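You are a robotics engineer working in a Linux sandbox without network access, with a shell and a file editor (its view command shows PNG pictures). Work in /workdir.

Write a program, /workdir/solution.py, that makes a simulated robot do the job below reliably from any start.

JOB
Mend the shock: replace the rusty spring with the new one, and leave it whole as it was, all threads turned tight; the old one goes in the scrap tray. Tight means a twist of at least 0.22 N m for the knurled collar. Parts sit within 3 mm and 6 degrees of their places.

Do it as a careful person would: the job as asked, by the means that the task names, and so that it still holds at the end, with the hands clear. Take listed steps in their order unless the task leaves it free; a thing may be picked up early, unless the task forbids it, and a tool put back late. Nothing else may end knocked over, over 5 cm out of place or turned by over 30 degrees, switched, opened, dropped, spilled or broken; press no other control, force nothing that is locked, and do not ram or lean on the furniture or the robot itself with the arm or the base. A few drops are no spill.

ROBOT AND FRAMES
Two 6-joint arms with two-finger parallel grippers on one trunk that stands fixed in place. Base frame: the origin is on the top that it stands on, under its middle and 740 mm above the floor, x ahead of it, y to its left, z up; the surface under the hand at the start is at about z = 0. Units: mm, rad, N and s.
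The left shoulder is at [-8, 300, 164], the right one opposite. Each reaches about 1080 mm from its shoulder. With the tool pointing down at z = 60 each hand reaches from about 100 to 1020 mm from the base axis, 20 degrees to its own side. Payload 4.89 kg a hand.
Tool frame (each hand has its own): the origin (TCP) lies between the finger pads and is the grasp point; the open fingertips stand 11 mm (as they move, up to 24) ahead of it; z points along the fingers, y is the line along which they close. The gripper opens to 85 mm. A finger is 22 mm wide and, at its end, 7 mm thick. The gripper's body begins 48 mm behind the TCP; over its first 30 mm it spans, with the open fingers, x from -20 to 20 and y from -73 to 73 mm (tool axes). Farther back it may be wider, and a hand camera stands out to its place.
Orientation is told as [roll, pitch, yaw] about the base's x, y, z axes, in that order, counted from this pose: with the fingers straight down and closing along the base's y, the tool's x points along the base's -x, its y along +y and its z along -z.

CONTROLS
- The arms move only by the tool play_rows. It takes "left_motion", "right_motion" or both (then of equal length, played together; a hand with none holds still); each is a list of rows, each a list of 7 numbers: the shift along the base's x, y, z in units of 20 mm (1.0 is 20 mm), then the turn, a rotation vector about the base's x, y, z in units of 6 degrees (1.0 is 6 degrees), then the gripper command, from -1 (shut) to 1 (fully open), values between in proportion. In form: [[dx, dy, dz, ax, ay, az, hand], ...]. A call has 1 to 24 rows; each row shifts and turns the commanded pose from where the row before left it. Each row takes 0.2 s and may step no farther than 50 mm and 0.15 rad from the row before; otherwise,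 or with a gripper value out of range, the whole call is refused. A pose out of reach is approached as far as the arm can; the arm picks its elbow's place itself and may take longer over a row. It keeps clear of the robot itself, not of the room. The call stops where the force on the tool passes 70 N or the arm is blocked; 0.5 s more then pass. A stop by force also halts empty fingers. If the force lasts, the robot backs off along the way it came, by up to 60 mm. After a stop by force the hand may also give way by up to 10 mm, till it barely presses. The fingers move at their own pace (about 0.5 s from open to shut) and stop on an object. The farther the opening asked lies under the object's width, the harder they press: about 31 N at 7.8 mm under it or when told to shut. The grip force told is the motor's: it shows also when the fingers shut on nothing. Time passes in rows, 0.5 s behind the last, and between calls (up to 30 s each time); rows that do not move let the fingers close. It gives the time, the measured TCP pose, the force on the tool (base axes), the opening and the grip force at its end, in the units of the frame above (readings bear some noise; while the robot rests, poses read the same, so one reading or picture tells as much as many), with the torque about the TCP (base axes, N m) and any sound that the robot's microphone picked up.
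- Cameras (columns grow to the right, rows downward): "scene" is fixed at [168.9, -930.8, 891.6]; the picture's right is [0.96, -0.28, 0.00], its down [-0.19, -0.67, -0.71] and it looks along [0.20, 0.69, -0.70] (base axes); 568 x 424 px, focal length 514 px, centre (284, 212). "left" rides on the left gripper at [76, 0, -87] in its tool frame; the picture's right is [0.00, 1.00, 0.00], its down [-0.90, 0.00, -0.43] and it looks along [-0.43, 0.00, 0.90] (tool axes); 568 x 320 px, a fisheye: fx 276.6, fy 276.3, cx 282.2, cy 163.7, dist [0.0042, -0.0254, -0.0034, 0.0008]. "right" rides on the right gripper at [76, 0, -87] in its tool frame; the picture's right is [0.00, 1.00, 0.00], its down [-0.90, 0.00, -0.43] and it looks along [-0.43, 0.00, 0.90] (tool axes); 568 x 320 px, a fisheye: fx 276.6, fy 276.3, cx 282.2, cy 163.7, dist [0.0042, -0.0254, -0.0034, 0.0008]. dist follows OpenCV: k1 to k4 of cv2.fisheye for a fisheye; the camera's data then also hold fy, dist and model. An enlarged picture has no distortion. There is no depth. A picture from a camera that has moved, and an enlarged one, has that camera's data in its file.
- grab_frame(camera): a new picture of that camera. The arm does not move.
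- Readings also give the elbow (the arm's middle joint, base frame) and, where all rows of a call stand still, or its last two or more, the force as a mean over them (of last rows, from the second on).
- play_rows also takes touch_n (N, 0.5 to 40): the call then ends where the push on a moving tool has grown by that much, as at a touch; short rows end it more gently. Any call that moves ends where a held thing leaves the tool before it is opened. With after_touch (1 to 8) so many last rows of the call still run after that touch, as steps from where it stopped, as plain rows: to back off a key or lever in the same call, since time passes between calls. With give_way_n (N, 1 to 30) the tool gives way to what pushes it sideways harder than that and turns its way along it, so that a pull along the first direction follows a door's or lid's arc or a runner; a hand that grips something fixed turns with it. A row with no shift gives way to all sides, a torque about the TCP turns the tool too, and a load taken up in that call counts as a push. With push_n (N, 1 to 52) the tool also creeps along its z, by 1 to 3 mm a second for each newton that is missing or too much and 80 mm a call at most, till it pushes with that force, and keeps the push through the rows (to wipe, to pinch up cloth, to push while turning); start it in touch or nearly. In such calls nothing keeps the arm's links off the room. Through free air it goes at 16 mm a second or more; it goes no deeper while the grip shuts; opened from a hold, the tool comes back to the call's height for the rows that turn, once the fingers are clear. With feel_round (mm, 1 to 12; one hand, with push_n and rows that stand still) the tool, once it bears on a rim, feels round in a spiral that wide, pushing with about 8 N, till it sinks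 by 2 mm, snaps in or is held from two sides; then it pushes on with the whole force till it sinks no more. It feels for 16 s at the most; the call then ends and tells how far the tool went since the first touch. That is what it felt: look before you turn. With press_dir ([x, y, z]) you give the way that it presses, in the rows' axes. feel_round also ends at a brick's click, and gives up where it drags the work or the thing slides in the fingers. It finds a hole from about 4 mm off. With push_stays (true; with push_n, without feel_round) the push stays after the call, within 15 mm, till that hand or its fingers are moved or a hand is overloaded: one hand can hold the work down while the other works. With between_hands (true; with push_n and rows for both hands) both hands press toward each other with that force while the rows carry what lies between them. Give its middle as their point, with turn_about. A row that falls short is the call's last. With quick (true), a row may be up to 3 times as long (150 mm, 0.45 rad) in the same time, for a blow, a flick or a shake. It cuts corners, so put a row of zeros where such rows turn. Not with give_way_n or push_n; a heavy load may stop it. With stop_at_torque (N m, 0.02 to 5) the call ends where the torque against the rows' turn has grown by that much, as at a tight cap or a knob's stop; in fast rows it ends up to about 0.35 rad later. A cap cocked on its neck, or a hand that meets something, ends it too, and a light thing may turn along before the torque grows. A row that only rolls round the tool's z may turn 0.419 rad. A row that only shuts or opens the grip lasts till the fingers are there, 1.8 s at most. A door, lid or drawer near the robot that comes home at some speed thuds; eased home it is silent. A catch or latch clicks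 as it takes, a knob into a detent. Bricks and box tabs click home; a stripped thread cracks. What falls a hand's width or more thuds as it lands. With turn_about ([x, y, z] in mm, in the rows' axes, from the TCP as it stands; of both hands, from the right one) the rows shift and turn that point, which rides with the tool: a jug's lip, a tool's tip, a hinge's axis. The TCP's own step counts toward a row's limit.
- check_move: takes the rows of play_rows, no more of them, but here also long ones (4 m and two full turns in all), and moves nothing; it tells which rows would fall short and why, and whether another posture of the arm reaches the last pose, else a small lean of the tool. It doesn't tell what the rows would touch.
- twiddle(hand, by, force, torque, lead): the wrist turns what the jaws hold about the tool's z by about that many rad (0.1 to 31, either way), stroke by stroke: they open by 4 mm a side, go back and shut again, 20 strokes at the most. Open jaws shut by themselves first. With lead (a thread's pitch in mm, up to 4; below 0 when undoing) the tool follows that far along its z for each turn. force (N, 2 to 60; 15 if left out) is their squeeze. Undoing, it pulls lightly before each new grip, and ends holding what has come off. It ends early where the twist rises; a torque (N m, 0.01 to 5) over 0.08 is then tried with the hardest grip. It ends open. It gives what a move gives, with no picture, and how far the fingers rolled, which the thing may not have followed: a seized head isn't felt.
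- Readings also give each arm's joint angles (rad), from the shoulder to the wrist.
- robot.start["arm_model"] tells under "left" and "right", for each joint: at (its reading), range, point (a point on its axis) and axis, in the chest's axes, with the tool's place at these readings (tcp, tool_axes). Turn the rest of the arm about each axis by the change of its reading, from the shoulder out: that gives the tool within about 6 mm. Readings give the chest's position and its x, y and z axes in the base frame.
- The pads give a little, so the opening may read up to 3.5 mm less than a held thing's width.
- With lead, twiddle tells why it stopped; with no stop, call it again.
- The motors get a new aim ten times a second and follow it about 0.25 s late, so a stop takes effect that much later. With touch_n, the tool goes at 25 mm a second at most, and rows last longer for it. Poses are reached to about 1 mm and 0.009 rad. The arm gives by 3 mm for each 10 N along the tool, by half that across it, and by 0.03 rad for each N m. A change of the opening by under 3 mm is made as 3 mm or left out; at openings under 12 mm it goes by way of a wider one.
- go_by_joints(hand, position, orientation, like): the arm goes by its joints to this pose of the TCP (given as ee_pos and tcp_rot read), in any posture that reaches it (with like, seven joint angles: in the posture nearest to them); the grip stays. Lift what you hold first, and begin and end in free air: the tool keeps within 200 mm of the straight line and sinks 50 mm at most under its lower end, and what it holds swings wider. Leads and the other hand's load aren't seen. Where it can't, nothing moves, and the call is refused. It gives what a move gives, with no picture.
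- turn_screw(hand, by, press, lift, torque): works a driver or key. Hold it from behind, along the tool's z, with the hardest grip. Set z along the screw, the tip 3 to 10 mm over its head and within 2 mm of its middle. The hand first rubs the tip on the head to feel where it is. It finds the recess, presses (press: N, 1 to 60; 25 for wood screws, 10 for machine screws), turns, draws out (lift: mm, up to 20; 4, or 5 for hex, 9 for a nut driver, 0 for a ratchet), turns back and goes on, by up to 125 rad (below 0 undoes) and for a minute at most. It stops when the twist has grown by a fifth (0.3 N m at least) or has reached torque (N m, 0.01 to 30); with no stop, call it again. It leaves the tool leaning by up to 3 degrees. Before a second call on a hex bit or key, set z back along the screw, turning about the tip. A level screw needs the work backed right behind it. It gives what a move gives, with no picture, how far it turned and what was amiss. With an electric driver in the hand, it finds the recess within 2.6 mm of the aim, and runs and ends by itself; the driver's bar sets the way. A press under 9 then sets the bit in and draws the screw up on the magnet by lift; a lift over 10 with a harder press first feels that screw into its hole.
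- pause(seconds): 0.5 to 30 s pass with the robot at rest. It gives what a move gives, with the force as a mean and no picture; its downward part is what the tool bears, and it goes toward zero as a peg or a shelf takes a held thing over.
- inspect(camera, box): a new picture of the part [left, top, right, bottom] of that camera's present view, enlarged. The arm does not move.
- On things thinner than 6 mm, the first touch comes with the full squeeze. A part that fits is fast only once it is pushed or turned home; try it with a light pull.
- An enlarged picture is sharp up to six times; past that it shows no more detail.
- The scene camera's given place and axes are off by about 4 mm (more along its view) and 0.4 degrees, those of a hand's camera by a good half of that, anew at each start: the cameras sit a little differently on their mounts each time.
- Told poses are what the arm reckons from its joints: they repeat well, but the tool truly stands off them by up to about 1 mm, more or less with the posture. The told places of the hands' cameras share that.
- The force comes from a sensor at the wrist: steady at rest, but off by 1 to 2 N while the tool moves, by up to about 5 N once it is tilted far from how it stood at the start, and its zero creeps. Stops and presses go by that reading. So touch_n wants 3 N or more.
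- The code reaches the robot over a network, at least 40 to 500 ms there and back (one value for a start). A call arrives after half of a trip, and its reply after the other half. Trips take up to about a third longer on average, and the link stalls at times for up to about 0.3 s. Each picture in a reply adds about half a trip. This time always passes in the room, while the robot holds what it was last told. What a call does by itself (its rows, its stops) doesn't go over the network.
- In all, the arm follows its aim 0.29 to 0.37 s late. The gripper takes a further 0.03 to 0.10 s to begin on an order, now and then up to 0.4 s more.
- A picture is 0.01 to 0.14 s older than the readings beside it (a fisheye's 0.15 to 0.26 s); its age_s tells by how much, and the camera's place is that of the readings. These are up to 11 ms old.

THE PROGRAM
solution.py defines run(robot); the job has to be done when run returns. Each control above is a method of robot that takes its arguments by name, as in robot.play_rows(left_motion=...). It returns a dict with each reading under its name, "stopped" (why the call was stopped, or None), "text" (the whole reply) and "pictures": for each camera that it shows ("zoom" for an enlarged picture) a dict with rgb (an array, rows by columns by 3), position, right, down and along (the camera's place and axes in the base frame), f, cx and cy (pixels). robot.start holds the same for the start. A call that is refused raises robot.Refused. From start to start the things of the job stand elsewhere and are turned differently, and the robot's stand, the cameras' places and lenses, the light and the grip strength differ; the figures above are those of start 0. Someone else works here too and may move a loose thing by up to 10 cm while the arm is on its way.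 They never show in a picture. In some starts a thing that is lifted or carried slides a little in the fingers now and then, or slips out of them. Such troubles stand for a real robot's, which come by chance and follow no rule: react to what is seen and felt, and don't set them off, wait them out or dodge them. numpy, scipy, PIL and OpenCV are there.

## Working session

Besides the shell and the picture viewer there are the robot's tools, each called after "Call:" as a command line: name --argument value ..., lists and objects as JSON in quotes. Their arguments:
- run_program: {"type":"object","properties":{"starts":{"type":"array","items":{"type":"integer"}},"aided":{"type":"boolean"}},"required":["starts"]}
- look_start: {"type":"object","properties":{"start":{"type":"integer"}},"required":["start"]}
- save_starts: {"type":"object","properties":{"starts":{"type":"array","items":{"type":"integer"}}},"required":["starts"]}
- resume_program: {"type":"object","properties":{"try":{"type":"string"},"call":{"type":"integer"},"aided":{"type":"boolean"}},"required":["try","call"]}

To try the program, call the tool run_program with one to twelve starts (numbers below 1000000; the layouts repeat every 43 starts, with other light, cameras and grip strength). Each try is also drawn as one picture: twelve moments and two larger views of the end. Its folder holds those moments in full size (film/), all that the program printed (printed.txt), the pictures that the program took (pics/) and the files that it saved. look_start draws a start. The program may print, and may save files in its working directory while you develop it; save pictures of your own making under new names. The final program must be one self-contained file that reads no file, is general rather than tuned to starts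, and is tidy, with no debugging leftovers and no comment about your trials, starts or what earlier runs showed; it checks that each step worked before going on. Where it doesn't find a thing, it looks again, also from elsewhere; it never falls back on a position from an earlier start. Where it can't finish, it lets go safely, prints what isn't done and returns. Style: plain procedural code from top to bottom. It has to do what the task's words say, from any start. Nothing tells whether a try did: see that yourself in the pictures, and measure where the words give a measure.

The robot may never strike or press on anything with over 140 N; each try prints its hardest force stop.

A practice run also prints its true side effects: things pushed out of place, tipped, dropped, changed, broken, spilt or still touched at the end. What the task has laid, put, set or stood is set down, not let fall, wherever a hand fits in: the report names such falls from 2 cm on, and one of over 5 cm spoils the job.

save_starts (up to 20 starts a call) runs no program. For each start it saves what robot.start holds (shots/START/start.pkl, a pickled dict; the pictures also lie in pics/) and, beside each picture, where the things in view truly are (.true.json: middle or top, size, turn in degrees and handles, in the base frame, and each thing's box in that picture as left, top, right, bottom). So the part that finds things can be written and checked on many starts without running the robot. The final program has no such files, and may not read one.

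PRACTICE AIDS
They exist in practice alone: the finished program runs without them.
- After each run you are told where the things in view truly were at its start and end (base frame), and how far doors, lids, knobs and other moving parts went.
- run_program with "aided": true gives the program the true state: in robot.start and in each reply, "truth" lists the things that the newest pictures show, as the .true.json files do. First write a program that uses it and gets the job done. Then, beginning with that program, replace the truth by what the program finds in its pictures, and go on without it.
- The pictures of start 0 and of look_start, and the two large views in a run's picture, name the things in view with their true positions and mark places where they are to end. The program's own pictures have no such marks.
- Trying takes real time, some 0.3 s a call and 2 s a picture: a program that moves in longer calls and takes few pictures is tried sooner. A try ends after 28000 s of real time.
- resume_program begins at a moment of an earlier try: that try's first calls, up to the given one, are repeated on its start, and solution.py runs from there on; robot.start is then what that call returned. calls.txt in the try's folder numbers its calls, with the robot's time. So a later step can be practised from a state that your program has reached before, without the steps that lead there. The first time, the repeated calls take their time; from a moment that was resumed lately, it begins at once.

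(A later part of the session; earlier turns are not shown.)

```bash
cd /workdir && ls && cat build.sh && cat src/a_head.py
```

```text
build.sh
e1.py
lib.py
mont.py
pics
runs
shots
solution.py
src
src_v1
start0
t1.py
t2.py
t3.py
tab.py
vt.py
#!/bin/bash
cd /workdir
if [ "$1" = final ]; then cat src/a_head.py src/b_vision.py src/c_find.py src/d_steps.py > solution.py
else cat src/a_head.py src/b_vision.py src/c_find.py src/d_steps.py src/z_dev.py $2 > solution.py; fi
python3 -c "import ast;ast.parse(open('solution.py').read())" && wc -l solution.py
"""Mend the shock: swap its rusty spring for the new one.

The two eye bushes, the knurled collar and the nylon washer come off and are laid on free spots
of the bench. The rusty spring is stood in the scrap tray, the new one goes on, and the other
parts go back in reverse order. The left hand does the work; the right one only fetches what the
left cannot reach. Lengths are in mm, angles in rad, forces in N.
"""
import cv2
import numpy as np
from scipy.spatial.transform import Rotation

X, Y, Z = np.eye(3)
DOWN = np.diag([-1.0, 1.0, -1.0])
SIDE = {'left': 1, 'right': -1}
MAIN = 'left'

# Tubes (axis, from, to, outer radius, inner radius) that make up each shape, about its own middle.
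# The middle of a bush is that of its thick part; the middle of the shock is that of its eye.
SHAPES = {
    'collar': [(2, -5.4, 5.4, 25.4, 16.3)],
    'washer': [(2, -4.0, 4.0, 24.9, 16.4)],
    'bush': [(2, -7.3, 7.3, 9.2, 2.9), (2, 7.3, 12.9, 5.7, 2.9)],
    'shock': [(1, -6.5, 6.5, 11.0, 6.0), (1, 6.5, 21.3, 9.2, 2.9), (1, -21.3, -6.5, 9.2, 2.9),
              (2, -34.8, -24.0, 25.4, 16.3), (2, -43.6, -35.4, 24.9, 16.4), (2, -45.0, -24.0, 15.4, 0.0)],
    'body': [(1, -6.5, 6.5, 11.0, 0.0), (2, -20.0, -10.0, 10.0, 0.0), (2, -140.0, -20.0, 15.0, 0.0)],
}
SPRING_LENGTH, COIL_RADIUS, WIRE_RADIUS, COIL_TURNS = 94.0, 20.8, 3.35, 6.48
EYE_HEIGHT = 195.0
BUSH_OFFSET, BUSHES_WIDTH = 13.9, 43.0
THREAD_LEAD = 1.5 / (2 * np.pi)
THREAD_ANGLE = 38.2
TIGHT_TORQUE = 0.4

# For each part: its shape and colour, its width in the jaws, the opening to pass over it, how far its
# middle lies ahead of the TCP when held, and the height of its middle on the bench and on the shock.
BUSH = dict(shape='bush', colour=None, width=18.7, opening=36, ahead=17.0, on_bench=9.3, on_shock=EYE_HEIGHT)
SPRING = dict(shape='spring', width=48.8, opening=68, ahead=58.0, on_bench=47.5, on_shock=103.6)
PARTS = {
    'first bush': dict(BUSH, side=1),
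    'second bush': dict(BUSH, side=-1),
    'collar': dict(shape='collar', colour='blue', width=49.6, opening=64, ahead=17.7, on_bench=5.7, on_shock=165.7),
    'washer': dict(shape='washer', colour=None, width=50.0, opening=64, ahead=19.0, on_bench=4.3, on_shock=155.6),
    'rusty spring': dict(SPRING, colour='rust'),
    'new spring': dict(SPRING, colour='red'),
}
BUSHES = ('first bush', 'second bush')

# Hue range in degrees and least saturation.
COLOURS = {'red': (-14, 11, 0.5), 'rust': (11, 33, 0.42), 'yellow': (33, 62, 0.55), 'blue': (-150, -118, 0.35)}

# The arm's links, the wrist's offset to the side, and the TCP's heights when it crosses the bench.
UPPER_ARM, FOREARM, WRIST_BEND, WRIST_TO_TCP, WRIST_OFFSET = 425.0, 392.0, 100.0, 242.0, 134.0
LOW, HIGH = 255.0, 345.0

state = {}


class Trouble(Exception):
    """A step did not work out."""


def unit(v):
    return v / np.maximum(np.linalg.norm(v, axis=-1, keepdims=True), 1e-9)


def rotation(vector):
    return Rotation.from_rotvec(vector).as_matrix()


def rotation_vector(matrix):
    return Rotation.from_matrix(matrix).as_rotvec()


def wrap(angle):
    return (angle + np.pi) % (2 * np.pi) - np.pi


def level(angle):
    return np.array([np.cos(angle), np.sin(angle), 0.0])


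def bearing(vector):
    return np.arctan2(vector[1], vector[0])


def at_height(point, z):
    return np.array([point[0], point[1], z], float)


def apart(a, b):
    return np.hypot(a[..., 0] - b[..., 0], a[..., 1] - b[..., 1])


def facing(yaw, pitch=0.0):
    """The tool's axes with the fingers down, then pitched, then yawed."""
    return rotation(yaw * Z) @ rotation(pitch * Y) @ DOWN


def yaw_of(turn):
    return bearing(turn[:, 1]) - np.pi / 2


def on_side(way):
    """The axes of a part that lies with its own axis pointing this way."""
    return rotation(bearing(way) * Z) @ rotation(np.pi / 2 * Y)


def upright(turn):
    return bool(abs(turn[2, 2]) > 0.7)


# ---------------------------------------------------------------- moving the arms

def command(control, **arguments):
    try:
        reply = getattr(state['robot'], control)(**arguments)
    except state['robot'].Refused as refusal:
        raise Trouble(f'{control} was refused: {refusal}')
    if control not in ('grab_frame', 'inspect'):
        state['reply'] = reply
    return reply


def tcp(hand):
    return np.array(state['reply'][hand + '_ee_pos'], float)


def tool_axes(hand):
    return Rotation.from_euler('xyz', state['reply'][hand + '_tcp_rot']).as_matrix() @ DOWN


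def force(hand):
    return np.array(state['reply'][hand + '_wrist_force'], float)


def jaw_gap(hand):
    return state['reply'][hand + '_grip_width']


def aim(hand):
    return state['aim'][hand][0]


def middle_yaw(hand, place, turn=DOWN):
    """The direction of the arm's plane, and so the yaw at which the last joint is in mid range."""
    out = place - WRIST_TO_TCP * turn[:, 2] - state['foot'][hand]
    return bearing(out) + SIDE[hand] * np.arcsin(min(WRIST_OFFSET / np.hypot(out[0], out[1]), 1.0))


def wrist_roll(hand, place, turn):
    return wrap(yaw_of(turn) - middle_yaw(hand, place, turn))


def swing_to(hand, place, turn):
    """The change of yaw from the present aim to this pose, the way round that the wrist allows."""
    before, after = (middle_yaw(hand, *pose) + wrist_roll(hand, *pose) for pose in (state['aim'][hand], (place, turn)))
    return after - before


def forget(name):
    if state['lies'].get(name) is not None:
        state['last seen'][name] = state['lies'][name][0]
    state['lies'][name] = None


def play(hand, poses, rest=0, **options):
    """Lead the hand through the poses. True if a touch or a twist that was asked for stopped it."""
    poses = [state['aim'][hand]] + poses + poses[-1:] * rest
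    grip = float(np.clip(state['opening'][hand] / 42.5 - 1, -1, 1))
    rows = [[float(v) for v in np.r_[(b[0] - a[0]) / 20, rotation_vector(b[1] @ a[1].T) / np.radians(6), grip]]
            for a, b in zip(poses, poses[1:])]
    for first in range(0, len(rows), 24):
        stopped = command('play_rows', **{hand + '_motion': rows[first:first + 24]}, **options)['stopped']
        state['aim'][hand] = poses[min(first + 24, len(rows))]
        short = 'out of reach' in state['reply']['text']
        if stopped or short:
            way = unit(poses[-1][0] - poses[0][0])
            if stopped and 'as was asked' in stopped and way.any():
                state['aim'][hand] = (poses[0][0] + way * (way @ (tcp(hand) - poses[0][0])), poses[-1][1])
            else:
                state['aim'][hand] = (tcp(hand), tool_axes(hand))
            break
    name = state['held'][hand]
    if name and jaw_gap(hand) < PARTS[name]['width'] - 7:
        state['held'][hand], state['last seen'][name] = None, tcp(hand)
        raise Trouble(f'the {name} slipped out of the fingers')
    if stopped and 'asked' not in stopped:
        raise Trouble(f'the {hand} hand was stopped: {stopped}')
    if short:
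        raise Trouble(f'the {hand} hand fell short of its aim')
    return bool(stopped)


def go(hand, place, turn=None, step=40.0, **options):
    """Move in a straight line."""
    place0, turn0 = state['aim'][hand]
    turn = turn0 if turn is None else turn
    swing = swing_to(hand, place, turn)
    lean = rotation_vector(rotation(-swing * Z) @ turn @ turn0.T)
    count = int(np.ceil(max(np.linalg.norm(place - place0) / step, (abs(swing) + np.linalg.norm(lean)) / 0.14, 1)))
    return play(hand, [(place0 + t * (place - place0), rotation(t * swing * Z) @ rotation(t * lean) @ turn0)
                       for t in np.linspace(0, 1, count + 1)[1:]], **options)


def spin(hand, angle, rise=0.0, rate=0.4, **options):
    """Roll the tool about its own axis, anticlockwise as seen from above."""
    place, turn = state['aim'][hand]
    up = -turn[:, 2]
    return play(hand, [(place + t * rise * up, rotation(t * angle * up) @ turn)
                       for t in np.linspace(0, 1, int(abs(angle) / rate) + 2)[1:]], **options)


def settle(hand, place, turn):
    """Go to a pose in free air and work off what the arm's friction leaves over."""
    go(hand, place, turn)
    for _ in range(3):
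        twist = rotation_vector(tool_axes(hand) @ turn.T)
        if np.abs(tcp(hand) - place).max() < 0.8 and np.linalg.norm(twist) < 0.012:
            break
        state['aim'][hand] = (place + 0.7 * (tcp(hand) - place), rotation(0.6 * twist) @ turn)
        go(hand, place, turn)


def jaws(hand, opening):
    state['opening'][hand] = opening
    play(hand, [state['aim'][hand]])


def travel(hand, place, turn):
    """Go up, across above everything on the bench, and down."""
    name, (place0, turn0) = state['held'][hand], state['aim'][hand]
    leaning = max(turn[2, 2], turn0[2, 2]) > -0.97
    hemmed_in = state['open'][bench_cell(np.linspace(place0, place, 8))].min() < 130
    height = max(place[2], HIGH if leaning or hemmed_in or (name and PARTS[name]['shape'] == 'spring') else LOW)
    if apart(place0, place) < 25 and np.linalg.norm(rotation_vector(turn @ turn0.T)) < 0.2:
        height = max(place[2], place0[2])
    if place0[2] < height - 1:
        go(hand, at_height(place0, height))
    swing = swing_to(hand, aim(hand), turn)
    if not name and apart(place0, place) < 25 and abs(swing) > 0.5 and turn0[2, 2] < -0.9999:
        spin(hand, swing)
    go(hand, at_height(place, height), turn)
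    if height > place[2] + 0.01:
        go(hand, place, step=25)


def stand_by(hand, y):
    """Hold the hand high over the bench, with its camera looking down."""
    travel(hand, np.array([330.0, y, 450.0]), facing(0, 0.3))


def take_turn(hand):
    """Put this hand to work; the other arm first folds up over its own foot, out of the way."""
    for other in state['at work'] - {hand}:
        stand_by(other, 150 * SIDE[other])
        go(other, np.array([220.0, 70 * SIDE[other], 960.0]), facing(-SIDE[other] * np.pi / 4, -1.4))
        state['at work'].discard(other)
    if hand not in state['at work']:
        state['at work'].add(hand)
        go(hand, np.array([330.0, 150 * SIDE[hand], 450.0]), facing(0, 0.3))
    return hand
```

```bash
cd /workdir && cat src/b_vision.py
```

```text
# ---------------------------------------------------------------- pictures

def picture(hand, raw):
    """A hand camera's picture, with the camera's place corrected by its measured mounting error."""
    axes = np.array([raw['right'], raw['down'], raw['along']], float)
    return dict(rgb=np.asarray(raw['rgb'], np.float32), axes=axes,
                eye=np.array(raw['position'], float) + state['mount'][hand] @ axes,
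                f=np.array([raw['f'], raw.get('fy', raw['f'])], float),
                c=np.array([raw['cx'], raw['cy']], float), dist=raw.get('dist'))


def project(pic, points):
    q = (np.asarray(points, float) - pic['eye']) @ pic['axes'].T
    if pic['dist'] is None:
        return q[..., :2] / np.maximum(q[..., 2:], 1.0) * pic['f'] + pic['c'] - 0.5
    off = np.maximum(np.hypot(q[..., 0], q[..., 1]), 1e-9)
    angle = np.minimum(np.arctan2(off, q[..., 2]), 1.5)
    bent = angle * np.polyval(list(pic['dist'])[::-1] + [1.0], angle ** 2)
    return q[..., :2] * (bent / off)[..., None] * pic['f'] + pic['c'] - 0.5


def wide_view(hand):
    return picture(hand, command('grab_frame', camera=hand)['pictures'][hand])


def close_view(hand, target, half):
    """An enlarged picture of what lies within half of the target."""
    lens, turn = state['lens'][hand], tool_axes(hand)
    camera = dict(lens, eye=tcp(hand) + turn @ lens['eye'], axes=lens['axes'] @ turn.T)
    size = np.array(lens['rgb'].shape[1::-1])
    span = int(np.clip(half * lens['f'][0] / np.linalg.norm(target - camera['eye']), 40, size[1] // 2 - 1))
    u, v = (int(c) for c in np.clip(project(camera, target), span, size - span))
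    reply = command('inspect', camera=hand, box=[u - span, v - span, u + span, v + span])
    return picture(hand, reply['pictures']['zoom'])


def balanced(pic):
    """The picture in hue, saturation and value, with the bench's grey as white."""
    if 'hsv' not in pic:
        rgb = cv2.GaussianBlur(pic['rgb'], (0, 0), 0.8)
        pixels = rgb[::3, ::3].reshape(-1, 3)
        grey = pixels[(pixels.min(1) > 0.7 * pixels.max(1)) & (pixels.max(1) > 45)]
        white = np.median(grey, axis=0) if len(grey) > 300 else np.full(3, 120.0)
        pic['hsv'] = cv2.cvtColor((rgb / white).astype(np.float32), cv2.COLOR_RGB2HSV)
    return pic['hsv']


def colour_mask(pic, colour):
    low, high, saturation = COLOURS[colour]
    hsv = balanced(pic)
    hue = (hsv[..., 0] + 180) % 360 - 180
    return ((hue > low) & (hue < high) & (hsv[..., 1] > saturation) & (hsv[..., 2] > 0.14)).astype(np.float32)


def sample(image, uv, outside=0.0):
    flat = uv.reshape(-1, 2).astype(np.float32)
    block = np.resize(flat, (len(flat) // 1024 + 1, 1024, 2))
    got = cv2.remap(image, block, None, cv2.INTER_LINEAR, borderValue=(outside,) * 3)
    return got.reshape((-1,) + image.shape[2:])[:len(flat)].reshape(uv.shape[:-1] + image.shape[2:])


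def in_frame(pic, uv, margin=3):
    height, width = pic['rgb'].shape[:2]
    return np.all((uv > margin) & (uv < np.array([width, height]) - 1 - margin), axis=-1)


# ---------------------------------------------------------------- outlines of the parts

def hidden_by(tubes, points, eye, depths):
    """Which points have one of the tubes in front of them, at one of these depths toward the eye."""
    rays = points[:, None] + unit(eye - points)[:, None] * depths[:, None]
    hidden = np.zeros(len(points), bool)
    for axis, low, high, outer, inner in tubes:
        along = rays[..., axis]
        off = np.sqrt(np.maximum((rays ** 2).sum(-1) - along ** 2, 0))
        hidden |= ((along > low - 0.05) & (along < high + 0.05) & (off < outer - 0.1) & (off > inner + 0.1)).any(1)
    return hidden


def tube_outline(tubes, eye):
    """Visible rim and contour points of a set of tubes, with their tangents, as seen from eye."""
    points, tangents = [], []
    for axis, low, high, outer, inner in tubes:
        w, u, v = np.roll(np.eye(3), -axis, axis=0)
        for radius in (outer, inner)[:1 + (inner > 0)]:
            a = np.linspace(0, 2 * np.pi, int(12 + 2 * radius), endpoint=False)[:, None]
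            for end in (low, high):
                points.append(end * w + radius * (np.cos(a) * u + np.sin(a) * v))
                tangents.append(np.cos(a) * v - np.sin(a) * u)
        off = np.hypot(eye @ u, eye @ v)
        if off > 1.2 * outer:
            along = np.linspace(low + 1, high - 1, int((high - low) / 2))[:, None]
            for a in np.arctan2(eye @ v, eye @ u) + np.array([-1, 1]) * np.arccos(outer / off):
                points.append(along * w + outer * (np.cos(a) * u + np.sin(a) * v))
                tangents.append(np.tile(w, (len(along), 1)))
    points, tangents = np.vstack(points), np.vstack(tangents)
    hidden = hidden_by(tubes, points, eye, np.r_[0.7:6:0.7, 6:60:1.5])
    return points[~hidden], tangents[~hidden]


def coil(turn):
    """The middle of the spring's wire, so many turns below its upper end."""
    drop = np.interp(turn, [0, 1, COIL_TURNS - 1, COIL_TURNS], [0, 7.2, SPRING_LENGTH - 7.2, SPRING_LENGTH])
    a = -2 * np.pi * turn
    return np.stack([COIL_RADIUS * np.cos(a), COIL_RADIUS * np.sin(a), SPRING_LENGTH / 2 - drop], -1)


def coil_outline(eye):
    """Visible contour points of the spring's wire, whose ends are ground flat, with their tangents."""
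    turn = np.tile(np.arange(0.02, COIL_TURNS, 1 / 36), 2)
    middle, tangents = coil(turn), unit(coil(turn + 0.001) - coil(turn))
    side = WIRE_RADIUS * unit(np.cross(tangents, eye - middle)) * np.repeat([1, -1], len(turn) // 2)[:, None]
    points = middle + side
    ground = np.abs(points[:, 2]) > SPRING_LENGTH / 2
    outward = unit(middle * [1, 1, 0])
    depth = np.sign(middle[:, 2]) * SPRING_LENGTH / 2 - middle[:, 2]
    half = np.sign((side * outward).sum(1)) * np.sqrt(np.maximum(WIRE_RADIUS ** 2 - depth ** 2, 0))
    points[ground] = (middle + half[:, None] * outward + depth[:, None] * Z)[ground]
    to_wire = coil(np.arange(0, COIL_TURNS, 1 / 60))[None] - points[:, None]
    ahead = np.einsum('pwk,pk->pw', to_wire, unit(eye - points))
    hidden = ((ahead > 1) & ((to_wire ** 2).sum(-1) - ahead ** 2 < (WIRE_RADIUS - 0.25) ** 2)).any(1)
    hidden &= ~(ground & (points[:, 2] * (eye[2] - points[:, 2]) > 0))
    return points[~hidden], tangents[~hidden]


def outline(pic, shape, place, turn):
    """The edges that a part in this pose shows: points in the base frame, pixels and pixel normals."""
    eye = (pic['eye'] - place) @ turn
    points, tangents = coil_outline(eye) if shape == 'spring' else tube_outline(SHAPES[shape], eye)
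    points = place + points @ turn.T
    if 'shock' in pic:
        origin, axes = pic['shock']
        clear = ~hidden_by(SHAPES['body'], (points - origin) @ axes, (pic['eye'] - origin) @ axes, np.r_[3:120:4.0])
        points, tangents = points[clear], tangents[clear]
    uv = project(pic, points)
    along = unit(project(pic, points + 0.1 * tangents @ turn.T) - uv)
    return points, uv, np.stack([-along[:, 1], along[:, 0]], -1)


# ---------------------------------------------------------------- fitting outlines to a picture

def gradients(image, blur):
    image = cv2.GaussianBlur(image * (110 / max(float(np.median(image)), 30)), (0, 0), blur)
    return cv2.Sobel(image, cv2.CV_32F, 1, 0) / 8, cv2.Sobel(image, cv2.CV_32F, 0, 1) / 8


def edge_strength(gx, gy, nx, ny):
    across = np.sqrt(((gx * nx + gy * ny) ** 2).mean(-1))
    along = np.sqrt(((gy * nx - gx * ny) ** 2).mean(-1))
    return np.maximum(across - along, 0)


def refine(pic, shape, place, turn, shifts, spins, reach=3.0):
    """Pull a pose onto the picture's edges. Gives the pose and the share of the outline that is found."""
    if 'slopes' not in pic:
        pic['slopes'] = gradients(pic['rgb'], 1.2)
    scale = pic['f'][0] / np.linalg.norm(place - pic['eye'])
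    share = 0.0
    for span in (reach, reach, reach * 0.6, 1.3, 1.0, 0.8, 0.7):
        points, uv, normals = outline(pic, shape, place, turn)
        seen = in_frame(pic, uv)
        if seen.sum() < max(20, 0.4 * len(seen)):
            return place, turn, 0.0
        points, uv, normals = points[seen], uv[seen], normals[seen]
        width = max(span * scale, 2.0)
        steps = np.arange(-np.ceil(width), np.ceil(width) + 0.1, 0.5)
        across = uv[:, None] + normals[:, None] * steps[:, None]
        gx, gy = (sample(g, across) for g in pic['slopes'])
        strength = edge_strength(gx, gy, normals[:, 0, None, None], normals[:, 1, None, None])
        peak = (strength[:, 1:-1] >= strength[:, :-2]) & (strength[:, 1:-1] > strength[:, 2:])
        merit = peak * np.sqrt(strength[:, 1:-1]) * np.exp(-(steps[1:-1] / width) ** 2)
        best = merit.argmax(1) + 1
        found = strength[np.arange(len(best)), best] * (merit.max(1) > 0)
        miss, trust = steps[best], found ** 2 / (found ** 2 + 1.2 ** 2)
        moves = [np.tile(s, (len(points), 1)) for s in shifts] + [np.cross(s, points - place) / 25 for s in spins]
        slope = np.stack([((project(pic, points + 0.1 * m) - uv) * normals).sum(1) / 0.1 for m in moves], 1)
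        change = np.zeros(len(moves))
        for _ in range(4):
            weight = trust / (1 + ((miss - slope @ change) / (0.45 * width)) ** 2)
            change = np.linalg.solve(slope.T * weight @ slope + scale ** 2 * 0.2 * np.eye(len(moves)),
                                     slope.T * weight @ miss)
        share = float(np.mean(trust * (np.abs(miss - slope @ change) < max(0.5 * scale, 1.2))))
        place = place + change[:len(shifts)] @ np.array(shifts)
        if len(spins):
            turn = rotation(change[len(shifts):] @ np.array(spins) / 25) @ turn
    return place, turn, share


def edge_scores(pic, shape, poses, offsets, step):
    """For each pose and offset, how much of the outline lies on edges of the picture."""
    shrink = min(1.0, 1.5 * np.linalg.norm(poses[0][0] - pic['eye']) / (step * pic['f'][0]))
    gx, gy = gradients(cv2.resize(pic['rgb'], None, fx=shrink, fy=shrink, interpolation=cv2.INTER_AREA), 0.6)
    maps = np.array([edge_strength(gx, gy, np.cos(a), np.sin(a)) for a in np.arange(12) * np.pi / 12], np.float32)
    maps = np.pad(maps / (maps + 4), ((0, 0), (1, 1), (1, 1)))
    scores = []
    for place, turn in poses:
        points, _, normals = outline(pic, shape, place, turn)
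        bins = np.round(np.arctan2(normals[:, 1], normals[:, 0]) * 12 / np.pi).astype(int) % 12
        every = max(1, len(points) // 90)
        uv = np.round((project(pic, points[::every] + offsets[:, None]) + 0.5) * shrink + 0.5).astype(int)
        rows, columns = uv[..., 1].clip(0, maps.shape[1] - 1), uv[..., 0].clip(0, maps.shape[2] - 1)
        scores.append(maps[bins[::every], rows, columns].mean(1))
    return np.array(scores)


def search(pic, shape, poses, offsets, step):
    """The poses, each at its best offset, the likeliest first."""
    scores = edge_scores(pic, shape, poses, offsets, step)
    return [(poses[i][0] + offsets[scores[i].argmax()], poses[i][1]) for i in np.argsort(-scores.max(1))]


def lattice(first, second, reach, step):
    a, b = np.meshgrid(*[np.arange(-(reach // step), reach // step + 1) * step] * 2)
    near = np.hypot(a, b) <= reach + 0.01
    return a[near, None] * first + b[near, None] * second


def best_fit(fits):
    return max(fits, key=lambda fit: fit[2])


def fit_wire_end(pic, place, turn):
    """Refine an upright spring's pose. Its outline hardly tells how it is turned; its wire's end does."""
    turn = turn if turn[2, 2] > 0 else turn @ DOWN
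    for _ in range(2):
        place, turn, share = best_fit(refine(pic, 'spring', place, turn @ rotation(a * Z), [X, Y, Z], [Z], 2.0)
                                      for a in np.arange(8) * np.pi / 4)
    angles = np.radians(np.arange(-70, 71))
    ring = np.array([[radius * level(a) + SPRING_LENGTH / 2 * Z for a in angles]
                     for radius in COIL_RADIUS + np.linspace(-2.6, 2.6, 9)])
    strip = np.log(sample(pic['rgb'], project(pic, place + ring @ turn.T))[..., 0] + 12)
    step = np.median(strip[:, :-4] + strip[:, 1:-3] - strip[:, 3:-1] - strip[:, 4:], axis=0)
    turn = turn @ rotation(angles[2:-2][np.argmax(np.abs(step) * np.exp(-angles[2:-2] ** 2))] * Z)
    return refine(pic, 'spring', place, turn, [X, Y, Z], [], 2.0)[:2] + (share,)
```

```bash
cd /workdir && cat src/c_find.py
```

```text
# ---------------------------------------------------------------- the bench as a whole

CELL = 4.0
BENCH = np.stack(np.meshgrid(np.arange(40, 760, CELL), np.arange(-620, 660, CELL), [0.0], indexing='ij'), -1)[:, :, 0]


def bench_cell(place):
    cell = np.round((place[..., :2] - BENCH[0, 0, :2]) / CELL).astype(int)
    return cell[..., 0].clip(0, BENCH.shape[0] - 1), cell[..., 1].clip(0, BENCH.shape[1] - 1)


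def colour_map(views, colour, heights):
    """For each view and bench cell, how much of the column above the cell shows this colour."""
    return np.array([np.mean([sample(colour_mask(pic, colour), project(pic, BENCH + z * Z)) for z in heights], axis=0)
                     for pic in views], np.float32)


def disc(radius):
    return cv2.getStructuringElement(cv2.MORPH_ELLIPSE, (2 * int(radius / CELL) + 1,) * 2)


def disc_mean(maps, radius):
    return np.array([cv2.filter2D(m, -1, disc(radius) / disc(radius).sum()) for m in maps])


def distance_to_edge(mask):
    return cv2.distanceTransform(mask.astype(np.uint8), cv2.DIST_L2, 5).clip(0, 500) * CELL


def agreed(maps):
    """What at least two of the views bear out."""
    return np.sqrt(np.maximum(np.sort(maps, axis=0)[-2:].prod(axis=0), 0))


def peaks(score, places, least, count, spacing=60):
    """The places of the highest scores, no two of them close together."""
    score, found = score.copy(), []
    while len(found) < count and score.max() > least:
        found.append(places[np.unravel_index(score.argmax(), score.shape)])
        score[apart(places, found[-1]) < spacing] = least
    return found


def bare_bench(pic):
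    """For each bench cell, how far around it this view shows nothing but plain grey."""
    hsv = balanced(pic)
    shade = np.log(cv2.GaussianBlur(hsv[..., 2], (0, 0), 0.8) + 0.1)
    slope = np.hypot(cv2.Sobel(shade, cv2.CV_32F, 1, 0), cv2.Sobel(shade, cv2.CV_32F, 0, 1)) / 8
    plain = (slope < 0.045) & (hsv[..., 1] < 0.2) & (hsv[..., 2] > 0.35)
    plain = sample(cv2.erode(plain.astype(np.float32), np.ones((2, 2))), project(pic, BENCH)) > 0.5
    return distance_to_edge(np.pad(plain, 1))[1:-1, 1:-1]


def survey():
    """Take pictures of the bench from several places, other ones each time."""
    hand = take_turn(MAIN)
    stations = [[(330, 380), (330, 110), (300, -60), (330, -200)], [(440, 300), (240, 120), (440, -20), (240, -240)],
                [(330, 480), (440, 150), (220, 0), (400, -150)]][state['surveys'] % 3]
    state['surveys'] += 1
    state['views'] = []
    for x, y in stations:
        travel(hand, np.array([x, y, 450.0]), facing(0, 0.3))
        state['views'].append(wide_view(hand))


def map_bench():
    """Note where the bench is bare, and how far it is to anything unknown that may be tall."""
    state['bare'] = np.sort([bare_bench(pic) for pic in state['views']], axis=0)[-2]
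    unknown = distance_to_edge(state['bare'] < 16) > 16
    for middle, radius in [(state['shock'], 110), (state['tray'][0], 135)] + [(f, 260) for f in state['foot'].values()]:
        unknown &= apart(BENCH, middle) > radius
    state['open'] = distance_to_edge(cv2.morphologyEx(unknown.astype(np.uint8), cv2.MORPH_OPEN, disc(45)) == 0)


def shock_guesses():
    views = state['views']
    plate = agreed(disc_mean(colour_map(views, 'blue', [6]), 50))
    collar = agreed(disc_mean(colour_map(views, 'blue', [168]), 26))
    spring = agreed(disc_mean(colour_map(views, 'rust', [65, 85, 105, 125]), 18))
    return peaks(np.cbrt(plate * collar * spring), BENCH, 0.1, 3)


def colour_guesses(name):
    part, score = PARTS[name], np.zeros(BENCH.shape[:2])
    for heights in [[10, 30, 50, 70, 88], [12, 24, 36]] if part['shape'] == 'spring' else [[8]]:
        maps = colour_map(state['views'], part['colour'], heights)
        score = np.maximum(score, agreed(disc_mean(maps, 26)) - 0.7 * agreed(disc_mean(maps, 70)))
    return peaks(score, BENCH, 0.08, 4)


def tray_in(views):
    """The middle of the scrap tray and points along its rim, from the view that shows the rim best."""
    trays = []
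    for yellow in colour_map(views, 'yellow', [30]):
        blobs = cv2.morphologyEx((yellow > 0.5).astype(np.uint8), cv2.MORPH_CLOSE, np.ones((3, 3)))
        for contour in cv2.findContours(blobs, cv2.RETR_EXTERNAL, cv2.CHAIN_APPROX_SIMPLE)[0]:
            box = cv2.minAreaRect(contour)
            corners = BENCH[0, 0] + CELL * np.c_[cv2.boxPoints(box)[:, ::-1], np.zeros(4)]
            rim = np.linspace(corners, np.roll(corners, 1, axis=0), 10, endpoint=False).reshape(-1, 3)
            trays.append((np.abs(np.sort(box[1]) * CELL - [128, 158]).max(), corners.mean(0), rim))
    trays = [tray for tray in trays if tray[0] < 24]
    return min(trays, key=lambda tray: tray[0])[1:] if trays else None


# ---------------------------------------------------------------- choosing poses that leave room

def on_shock(place):
    return bool(place[2] > 75 and apart(place, state['shock']) < 32)


def obstacles(but):
    """What is known to stand on the bench, as groups of upright cylinders: middles, radius, height."""
    things = [([state['shock']], 27, 207), ([state['shock']], 70, 10), (state['tray'][1], 6, 36)]
    for name, pose in state['lies'].items():
        if name != but and pose is not None and not on_shock(pose[0]):
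            (middle, turn), shape = pose, PARTS[name]['shape']
            length, radius = {'bush': (4, 11), 'spring': (47, 26)}.get(shape, (5, 26))
            top = middle[2] + (length + 2 if upright(turn) else radius)
            things.append(([middle + t * length * turn[:, 2] for t in (-1, 0, 1)], radius, top))
    return things


def arm_balls(hand, place, turn):
    """Balls (x, y, z, radius) that enclose the arm, from the shoulder out; None if the pose is out of reach."""
    shoulder, forward = state['foot'][hand], level(middle_yaw(hand, place, turn))
    inward = SIDE[hand] * np.cross(forward, Z)
    wrist = place - WRIST_TO_TCP * turn[:, 2]
    bend = wrist - WRIST_BEND * unit(SIDE[hand] * np.cross(inward, turn[:, 2]))
    end = bend - WRIST_OFFSET * inward
    span = np.linalg.norm(end - shoulder)
    if not 200 < span < UPPER_ARM + FOREARM - 14 or apart(wrist, shoulder) < 190:
        return None
    lift = (np.arctan2(end[2] - shoulder[2], (end - shoulder) @ forward)
            + np.arccos((UPPER_ARM ** 2 + span ** 2 - FOREARM ** 2) / (2 * UPPER_ARM * span)))
    elbow, aside = shoulder + UPPER_ARM * (np.cos(lift) * forward + np.sin(lift) * Z), 138 * inward
    links = [(shoulder, shoulder + aside, 86), (shoulder + aside, elbow + aside, 62), (elbow, end, 55),
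             (end, bend, 70), (bend, wrist, 55), (wrist, place - 170 * turn[:, 2], 45)]
    return np.vstack([np.c_[np.linspace(a, b, 6), np.full(6, radius)] for a, b, radius in links])


def hand_points(opening):
    """Points on the outside of the hand, in the tool's axes; the first four are the fingertips' corners."""
    half = opening / 2
    tip = np.interp(opening, [19, 50, 65, 85], [24.4, 21.0, 17.7, 11.0])
    return np.array([(x, side * y, z) for x, y, z in (
        (-11, half + 5, tip), (11, half + 5, tip), (-11, half + 12, -5), (11, half + 12, -5),
        (-14, half + 30, -30), (14, half + 30, -30), (-20, 73, -50), (20, 73, -50), (-20, 45, -50), (20, 45, -50),
        (-20, 15, -50), (20, 15, -50), (-42, 20, -100), (-25, 45, -100), (25, 45, -100), (-45, 15, -150),
        (55, 15, -65), (80, 25, -62), (102, 22, -75), (102, 8, -75), (102, 22, -112)) for side in (-1, 1)])


def crowding(hand, name, place, turn, opening, target=None):
    """How hemmed in the arm is in this pose: 0 in the clear, 25 at a touch, infinite out of reach."""
    arm, points = arm_balls(hand, place, turn), place + hand_points(opening) @ turn.T
    if (arm is None or arm_balls(hand, at_height(place, max(place[2], HIGH)), turn) is None
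            or abs(wrist_roll(hand, place, turn)) > 2.85 or points[4:, 2].min() < 5):
        return np.inf
    balls = np.r_[np.c_[points, np.zeros(len(points))], arm]
    gaps = [(np.linalg.norm(points[:, None] - arm[:12, :3], axis=-1) - arm[:12, 3]).min()]
    sides = [(state['open'][bench_cell(balls)], 270)]
    other = [([foot], 85, 250) for key, foot in state['foot'].items() if key != hand]
    sides += [(apart(balls[:, None], np.array(middles)).min(1) - radius, top)
              for middles, radius, top in obstacles(name) + other]
    for beside, top in sides:
        above = balls[:, 2] - top
        gaps.append((np.where((beside > 0) & (above > 0), np.hypot(beside, above), np.maximum(beside, above))
                     - balls[:, 3]).min())
    cost = np.sum(np.maximum(25 - np.array(gaps), 0) ** 2) / 25
    if target is not None:
        sight = np.linspace(place + turn @ state['lens'][hand]['eye'], target, 20)
        cost += 60 * np.any((apart(sight, state['shock']) < 45) & (sight[:, 2] < 215) & (sight[:, 2] > 50))
    return cost


def clearest(hands, name, options, opening, target=None):
    """Of the options (place, turn, cost), the one that suits a hand best. One that failed before counts less."""
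    def cost(choice):
        hand, place, turn, extra = choice
        under = place + np.array([[100, 0, 0], [0, 65, 0], [0, -65, 0]]) @ turn.T
        failed = sum(h == hand and np.linalg.norm(p - place) < 30 and np.trace(t.T @ turn) > 2.8
                     for h, p, t in state['failed'])
        return (crowding(hand, name, place, turn, opening, target) + extra + 25 * (hand != MAIN) + 30 * failed
                + 2 * abs(wrist_roll(hand, place, turn)) - np.minimum(state['bare'][bench_cell(under)], 25).sum() / 10)
    choices = [(hand, *option) for hand in hands for option in options]
    costs = [cost(choice) for choice in choices]
    if not choices or min(costs) > 200:
        raise Trouble(f'there is no room to work with the {name}')
    state['chosen'] = choices[int(np.argmin(costs))][:3]
    return state['chosen']


def all_round(count=24):
    return np.arange(count) * 2 * np.pi / count


def free_spots(name):
    """Bare spots of the bench near the shock, well clear of everything else, the best first."""
    room = np.minimum(state['bare'] + 12, state['open'] - 40)
    for middles, radius, top in obstacles(name) + [([state['tray'][0]], 60, 36)]:
        room = np.minimum(room, apart(BENCH[:, :, None], np.array(middles)).min(-1) - radius - 45 * (top > 60))
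    reach = apart(BENCH, state['foot'][MAIN])
    merit = (np.minimum(room, 78) - 0.08 * apart(BENCH, state['shock']) - np.maximum(190 - BENCH[..., 0], 0)
             - np.maximum(reach - 660, 0) - np.maximum(310 - reach, 0)
             - np.maximum(310 - apart(BENCH, state['foot']['right']), 0))
    spots = peaks(np.where(room > 42, merit, -50), BENCH, -50, 8, 50)
    return [(spot, merit.max() - merit[bench_cell(spot)]) for spot in spots]


# ---------------------------------------------------------------- finding the shock, the tray and the parts

def fit_shock(pic, guess, yaws, reach):
    poses = [(guess, rotation(yaw * Z)) for yaw in yaws]
    return best_fit(refine(pic, 'shock', place, turn, [X, Y, Z], [Z])
                    for place, turn in search(pic, 'shock', poses, lattice(X, Y, reach, 2.0), 2.0)[:3])


def measure_shock(guess):
    """Look at the shock's top from four sides. That gives its place and the camera's mounting error."""
    hand = take_turn(MAIN)
    travel(hand, at_height(guess, 300), facing(middle_yaw(hand, guess)))
    guess = at_height(guess, EYE_HEIGHT)
    place, turn, share = fit_shock(close_view(hand, guess - 15 * Z, 62), guess, all_round()[:12], 28)
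    if share < 0.5:
        return False
    place, yaw = at_height(place, EYE_HEIGHT), bearing(turn[:, 0])
    equations = [np.c_[np.zeros((3, 3)), 0.1 * np.eye(3)], [[0, 0, 2, 0, 0, 0]]]
    places, turns = [np.zeros(3), [2 * EYE_HEIGHT]], []
    for angle in np.array([-0.75, -0.25, 0.25, 0.75]) * np.pi:
        travel(hand, at_height(place, LOW), facing(middle_yaw(hand, place) + angle))
        pic = close_view(hand, place - 15 * Z, 40)
        seen, turn, share = fit_shock(pic, place, [yaw], 8)
        if share > 0.55:
            equations.append(np.c_[np.eye(3), -pic['axes'].T])
            places.append(seen)
            turns.append(wrap(bearing(turn[:, 0]) - yaw))
    if len(turns) < 3:
        return False
    solved = np.linalg.lstsq(np.vstack(equations), np.concatenate(places), rcond=None)[0]
    state['shock'], state['mount'][hand] = solved[:3], state['mount'][hand] + solved[3:]
    state['shock yaw'] = wrap(2 * (yaw + np.median(turns))) / 2
    return True


def bush_way(name):
    """The direction from the eye out along this bush."""
    return PARTS[name]['side'] * level(state['shock yaw'] + np.pi / 2)


def seat(name):
    """The pose of the part when it is in its place on the shock."""
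    if name in BUSHES:
        return state['shock'] + BUSH_OFFSET * bush_way(name), on_side(-bush_way(name))
    return at_height(state['shock'], PARTS[name]['on_shock']), np.eye(3)


def find_tray():
    """Look at the tray from above, following it if it has been moved."""
    hand = take_turn(MAIN)
    for _ in range(4):
        travel(hand, at_height(state['tray'][0], HIGH), facing(middle_yaw(hand, state['tray'][0])))
        tray = tray_in([wide_view(hand)])
        if tray is None:
            survey()
            tray = tray_in(state['views']) or state['tray']
        elif apart(tray[0], state['tray'][0]) < 25:
            state['tray'] = tray
            return tray[0]
        state['tray'] = tray
    raise Trouble('the scrap tray was not found')


def stances(name, guess):
    """The ways in which the part may rest on the bench near the guess, in groups, the likeliest first."""
    part = PARTS[name]
    lying = [on_side(level(yaw)) for yaw in all_round()]
    if part['shape'] == 'bush':
        return [[(at_height(guess, part['on_bench']), turn) for turn in lying],
                [(at_height(guess, 7.5), np.eye(3)), (at_height(guess, 13.2), DOWN)]]
    phases = [rotation(phase * Z) for phase in all_round(12 if part['shape'] == 'spring' else 1)]
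    return [[(at_height(guess, part['on_bench']), phase) for phase in phases],
            [(at_height(guess, part['width'] / 2), turn @ phase) for turn in lying[:12] for phase in phases[::2]]]


def looks_like(pic, name, place, turn):
    """Whether the part's surface in this pose has the part's colour, or none if it is grey."""
    part = PARTS[name]
    around = np.array([level(a) for a in all_round()])
    if part['shape'] == 'spring':
        surface = coil(np.arange(0, COIL_TURNS, 0.05))
    elif part['shape'] == 'bush':
        surface = 6 * around
    else:
        surface = 21 * around + 4 * np.sign((pic['eye'] - place) @ turn[:, 2]) * Z
    uv = project(pic, place + surface @ turn.T)
    uv = uv[in_frame(pic, uv)]
    if len(uv) < 10:
        return False
    if part['colour']:
        return sample(colour_mask(pic, part['colour']), uv).mean() > 0.45
    return np.median(sample(balanced(pic), uv)[:, 1]) < 0.33


def fit_resting(pic, name, guess, reach):
    """The best pose of the part on the bench that the picture shows, with the share of its outline found."""
    shape, best = PARTS[name]['shape'], (guess, np.eye(3), 0.0)
    step, count = {'bush': (1.25, 12), 'spring': (2.5, 4)}.get(shape, (2.0, 2))
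    for poses in stances(name, guess):
        for place, turn in search(pic, shape, poses, lattice(X, Y, reach, step), step)[:count]:
            spins = ([] if upright(turn) else [Z]) + ([turn[:, 2]] if shape == 'spring' else [])
            fit = refine(pic, shape, place, turn, [X, Y], spins)
            if fit[2] < 0.8:
                raised = refine(pic, shape, fit[0], fit[1], [X, Y, Z], [X, Y, Z], 4.0)
                if raised[2] > fit[2] + 0.1 and -2 < raised[0][2] - place[2] < 20:
                    fit = raised
            if fit[2] > best[2] and looks_like(pic, name, fit[0], fit[1]):
                best = fit
        if best[2] > 0.75:
            break
    if shape == 'spring' and best[2] > 0.4 and abs(best[1][2, 2]) > 0.99:
        best = fit_wire_end(pic, best[0], best[1])
    return best


def look_for(name, guess, reach):
    """Hover over the guess and measure the part's pose, from other sides too if unsure; None if it is not there."""
    spring, yaws, fits = PARTS[name]['shape'] == 'spring', [], []
    for _ in range(4):
        target, height = at_height(guess, 45 if spring else 8), 165 if spring else 125
        options = [(target - (height + rise - target[2]) * turn[:, 2], turn,
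                    rise / 8 + 40 * abs(pitch) + 30 * sum(abs(wrap(yaw - y)) < 1.0 for y in yaws))
                   for yaw in all_round(12) for pitch in (0, 0.5, -0.5) for turn in [facing(yaw, pitch)]
                   for rise in (0, 115)]
        hand, place, turn = clearest(SIDE, name, options, 85 + reach, target)
        take_turn(hand)
        state['opening'][hand] = 85
        travel(hand, place, turn)
        fit = fit_resting(close_view(hand, target, reach + (50 if spring else 28)), name, guess, reach)
        if fit[2] < 0.42:
            break
        if apart(fit[0], guess) < 12:
            fits.append(fit)
            yaws.append(yaw_of(turn))
            if fit[2] > (0.68 if spring else 0.76):
                break
        guess, reach = fit[0], 10
    if not fits or best_fit(fits)[2] < (0.5 if spring else 0.66):
        return None
    return best_fit(fits)[:2]


def look_on_shock(name):
    """The pose of the part if it is on the shock, in its place or a little way out of it; else None."""
    hand, shape, (middle, attitude) = take_turn(MAIN), PARTS[name]['shape'], seat(name)
    way = bush_way(name) if name in BUSHES else Z
    yaw = bearing(-way) if name in BUSHES else state['shock yaw']
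    for extra in (0.0, 0.6):
        state['opening'][hand] = 85
        roll = np.clip(wrist_roll(hand, middle, facing(yaw + extra)), -2.8, 2.8)
        travel(hand, at_height(middle, LOW), facing(middle_yaw(hand, middle) + roll))
        pic = close_view(hand, at_height(middle, max(middle[2], 155)), 28 if name in BUSHES else 52)
        pic['shock'] = state['shock'], rotation(state['shock yaw'] * Z)
        poses = [(middle, rotation(phase * Z) @ attitude) for phase in all_round(12 if shape == 'spring' else 1)]
        offsets = np.arange(-2, 8 if name in BUSHES else 36)[:, None] * way
        fits = [refine(pic, shape, place, turn, [X, Y, Z], []) for place, turn in search(pic, shape, poses, offsets, 1.5)[:3]]
        place, turn, share = fit_wire_end(pic, *best_fit(fits)[:2]) if shape == 'spring' else best_fit(fits)
        if share < 0.5 and name not in BUSHES:
            place, turn, share = refine(pic, shape, place, turn, [X, Y, Z], [X, Y], 5.0)
        if share > 0.5 and looks_like(pic, name, place, turn):
            return place, turn
    return None


def patch_guesses(pic, name, patch):
    """The places in this picture of the bench that look most like the part."""
    shape, places, scores = PARTS[name]['shape'], [], []
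    for middle in patch + 62 * np.array([X + Y, X - Y, Y - X, -X - Y]):
        offsets = lattice(X, Y, 90, 2.0)
        places.append(middle + offsets)
        scores.append(edge_scores(pic, shape, sum(stances(name, middle), []), offsets, 2.0).max(0))
    places, scores = np.vstack(places), np.concatenate(scores)
    if shape == 'bush':
        scores *= sample(balanced(pic), project(pic, places + 12 * Z), 1.0)[:, 1] < 0.33
    for other, pose in state['lies'].items():
        if other != name and pose is not None and not on_shock(pose[0]):
            scores[apart(places, pose[0]) < 16] = 0
    fits = [fit_resting(pic, name, place, 5) for place in peaks(scores, places, 0.2, 10, 20)]
    return [fit[0] for fit in sorted(fits, key=lambda fit: -fit[2]) if fit[2] > 0.5]


def sweep_guesses(name):
    """Go over the bench patch by patch, the nearest first, and yield places that look like the part."""
    start = at_height(state['last seen'][name], 0)
    patches = [p for p in start + lattice(X, Y, 850, 170.0) if 30 < p[0] < 720 and abs(p[1]) < 620]
    yaw = (0.0, np.pi / 2, -np.pi / 2)[state['sweeps'] % 3]
    state['sweeps'] += 1
    for patch in sorted(patches, key=lambda p: apart(p, start)):
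        hand = take_turn(MAIN)
        out = at_height(np.maximum(patch, [220, -600, 0]) - state['foot'][hand], 0)
        over = state['foot'][hand] + unit(out) * np.clip(np.linalg.norm(out), 300, 760)
        state['opening'][hand] = 85
        travel(hand, at_height(over, HIGH), facing(yaw))
        yield from patch_guesses(close_view(hand, patch, 145), name, patch)


def sightings(name):
    """Look for the part where it was last seen, then on the shock, then all over the bench."""
    part, last = PARTS[name], state['last seen'][name]
    if last[2] < 75:
        yield look_for(name, last, 22)
    elif apart(last, state['shock']) < 60:
        yield look_on_shock(name)
    for _ in range(2 if part['colour'] else 0):
        survey()
        for guess in colour_guesses(name):
            yield look_for(name, guess, 35)
    if part['shape'] != 'spring':
        for guess in sweep_guesses(name):
            yield look_for(name, guess, 12)


def find(name):
    """Measure where the part is now."""
    forget(name)
    for pose in sightings(name):
        if pose is not None:
            state['lies'][name] = pose
            return pose
    raise Trouble(f'the {name} was not found')


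def where(name):
    return state['lies'][name] or find(name)
```

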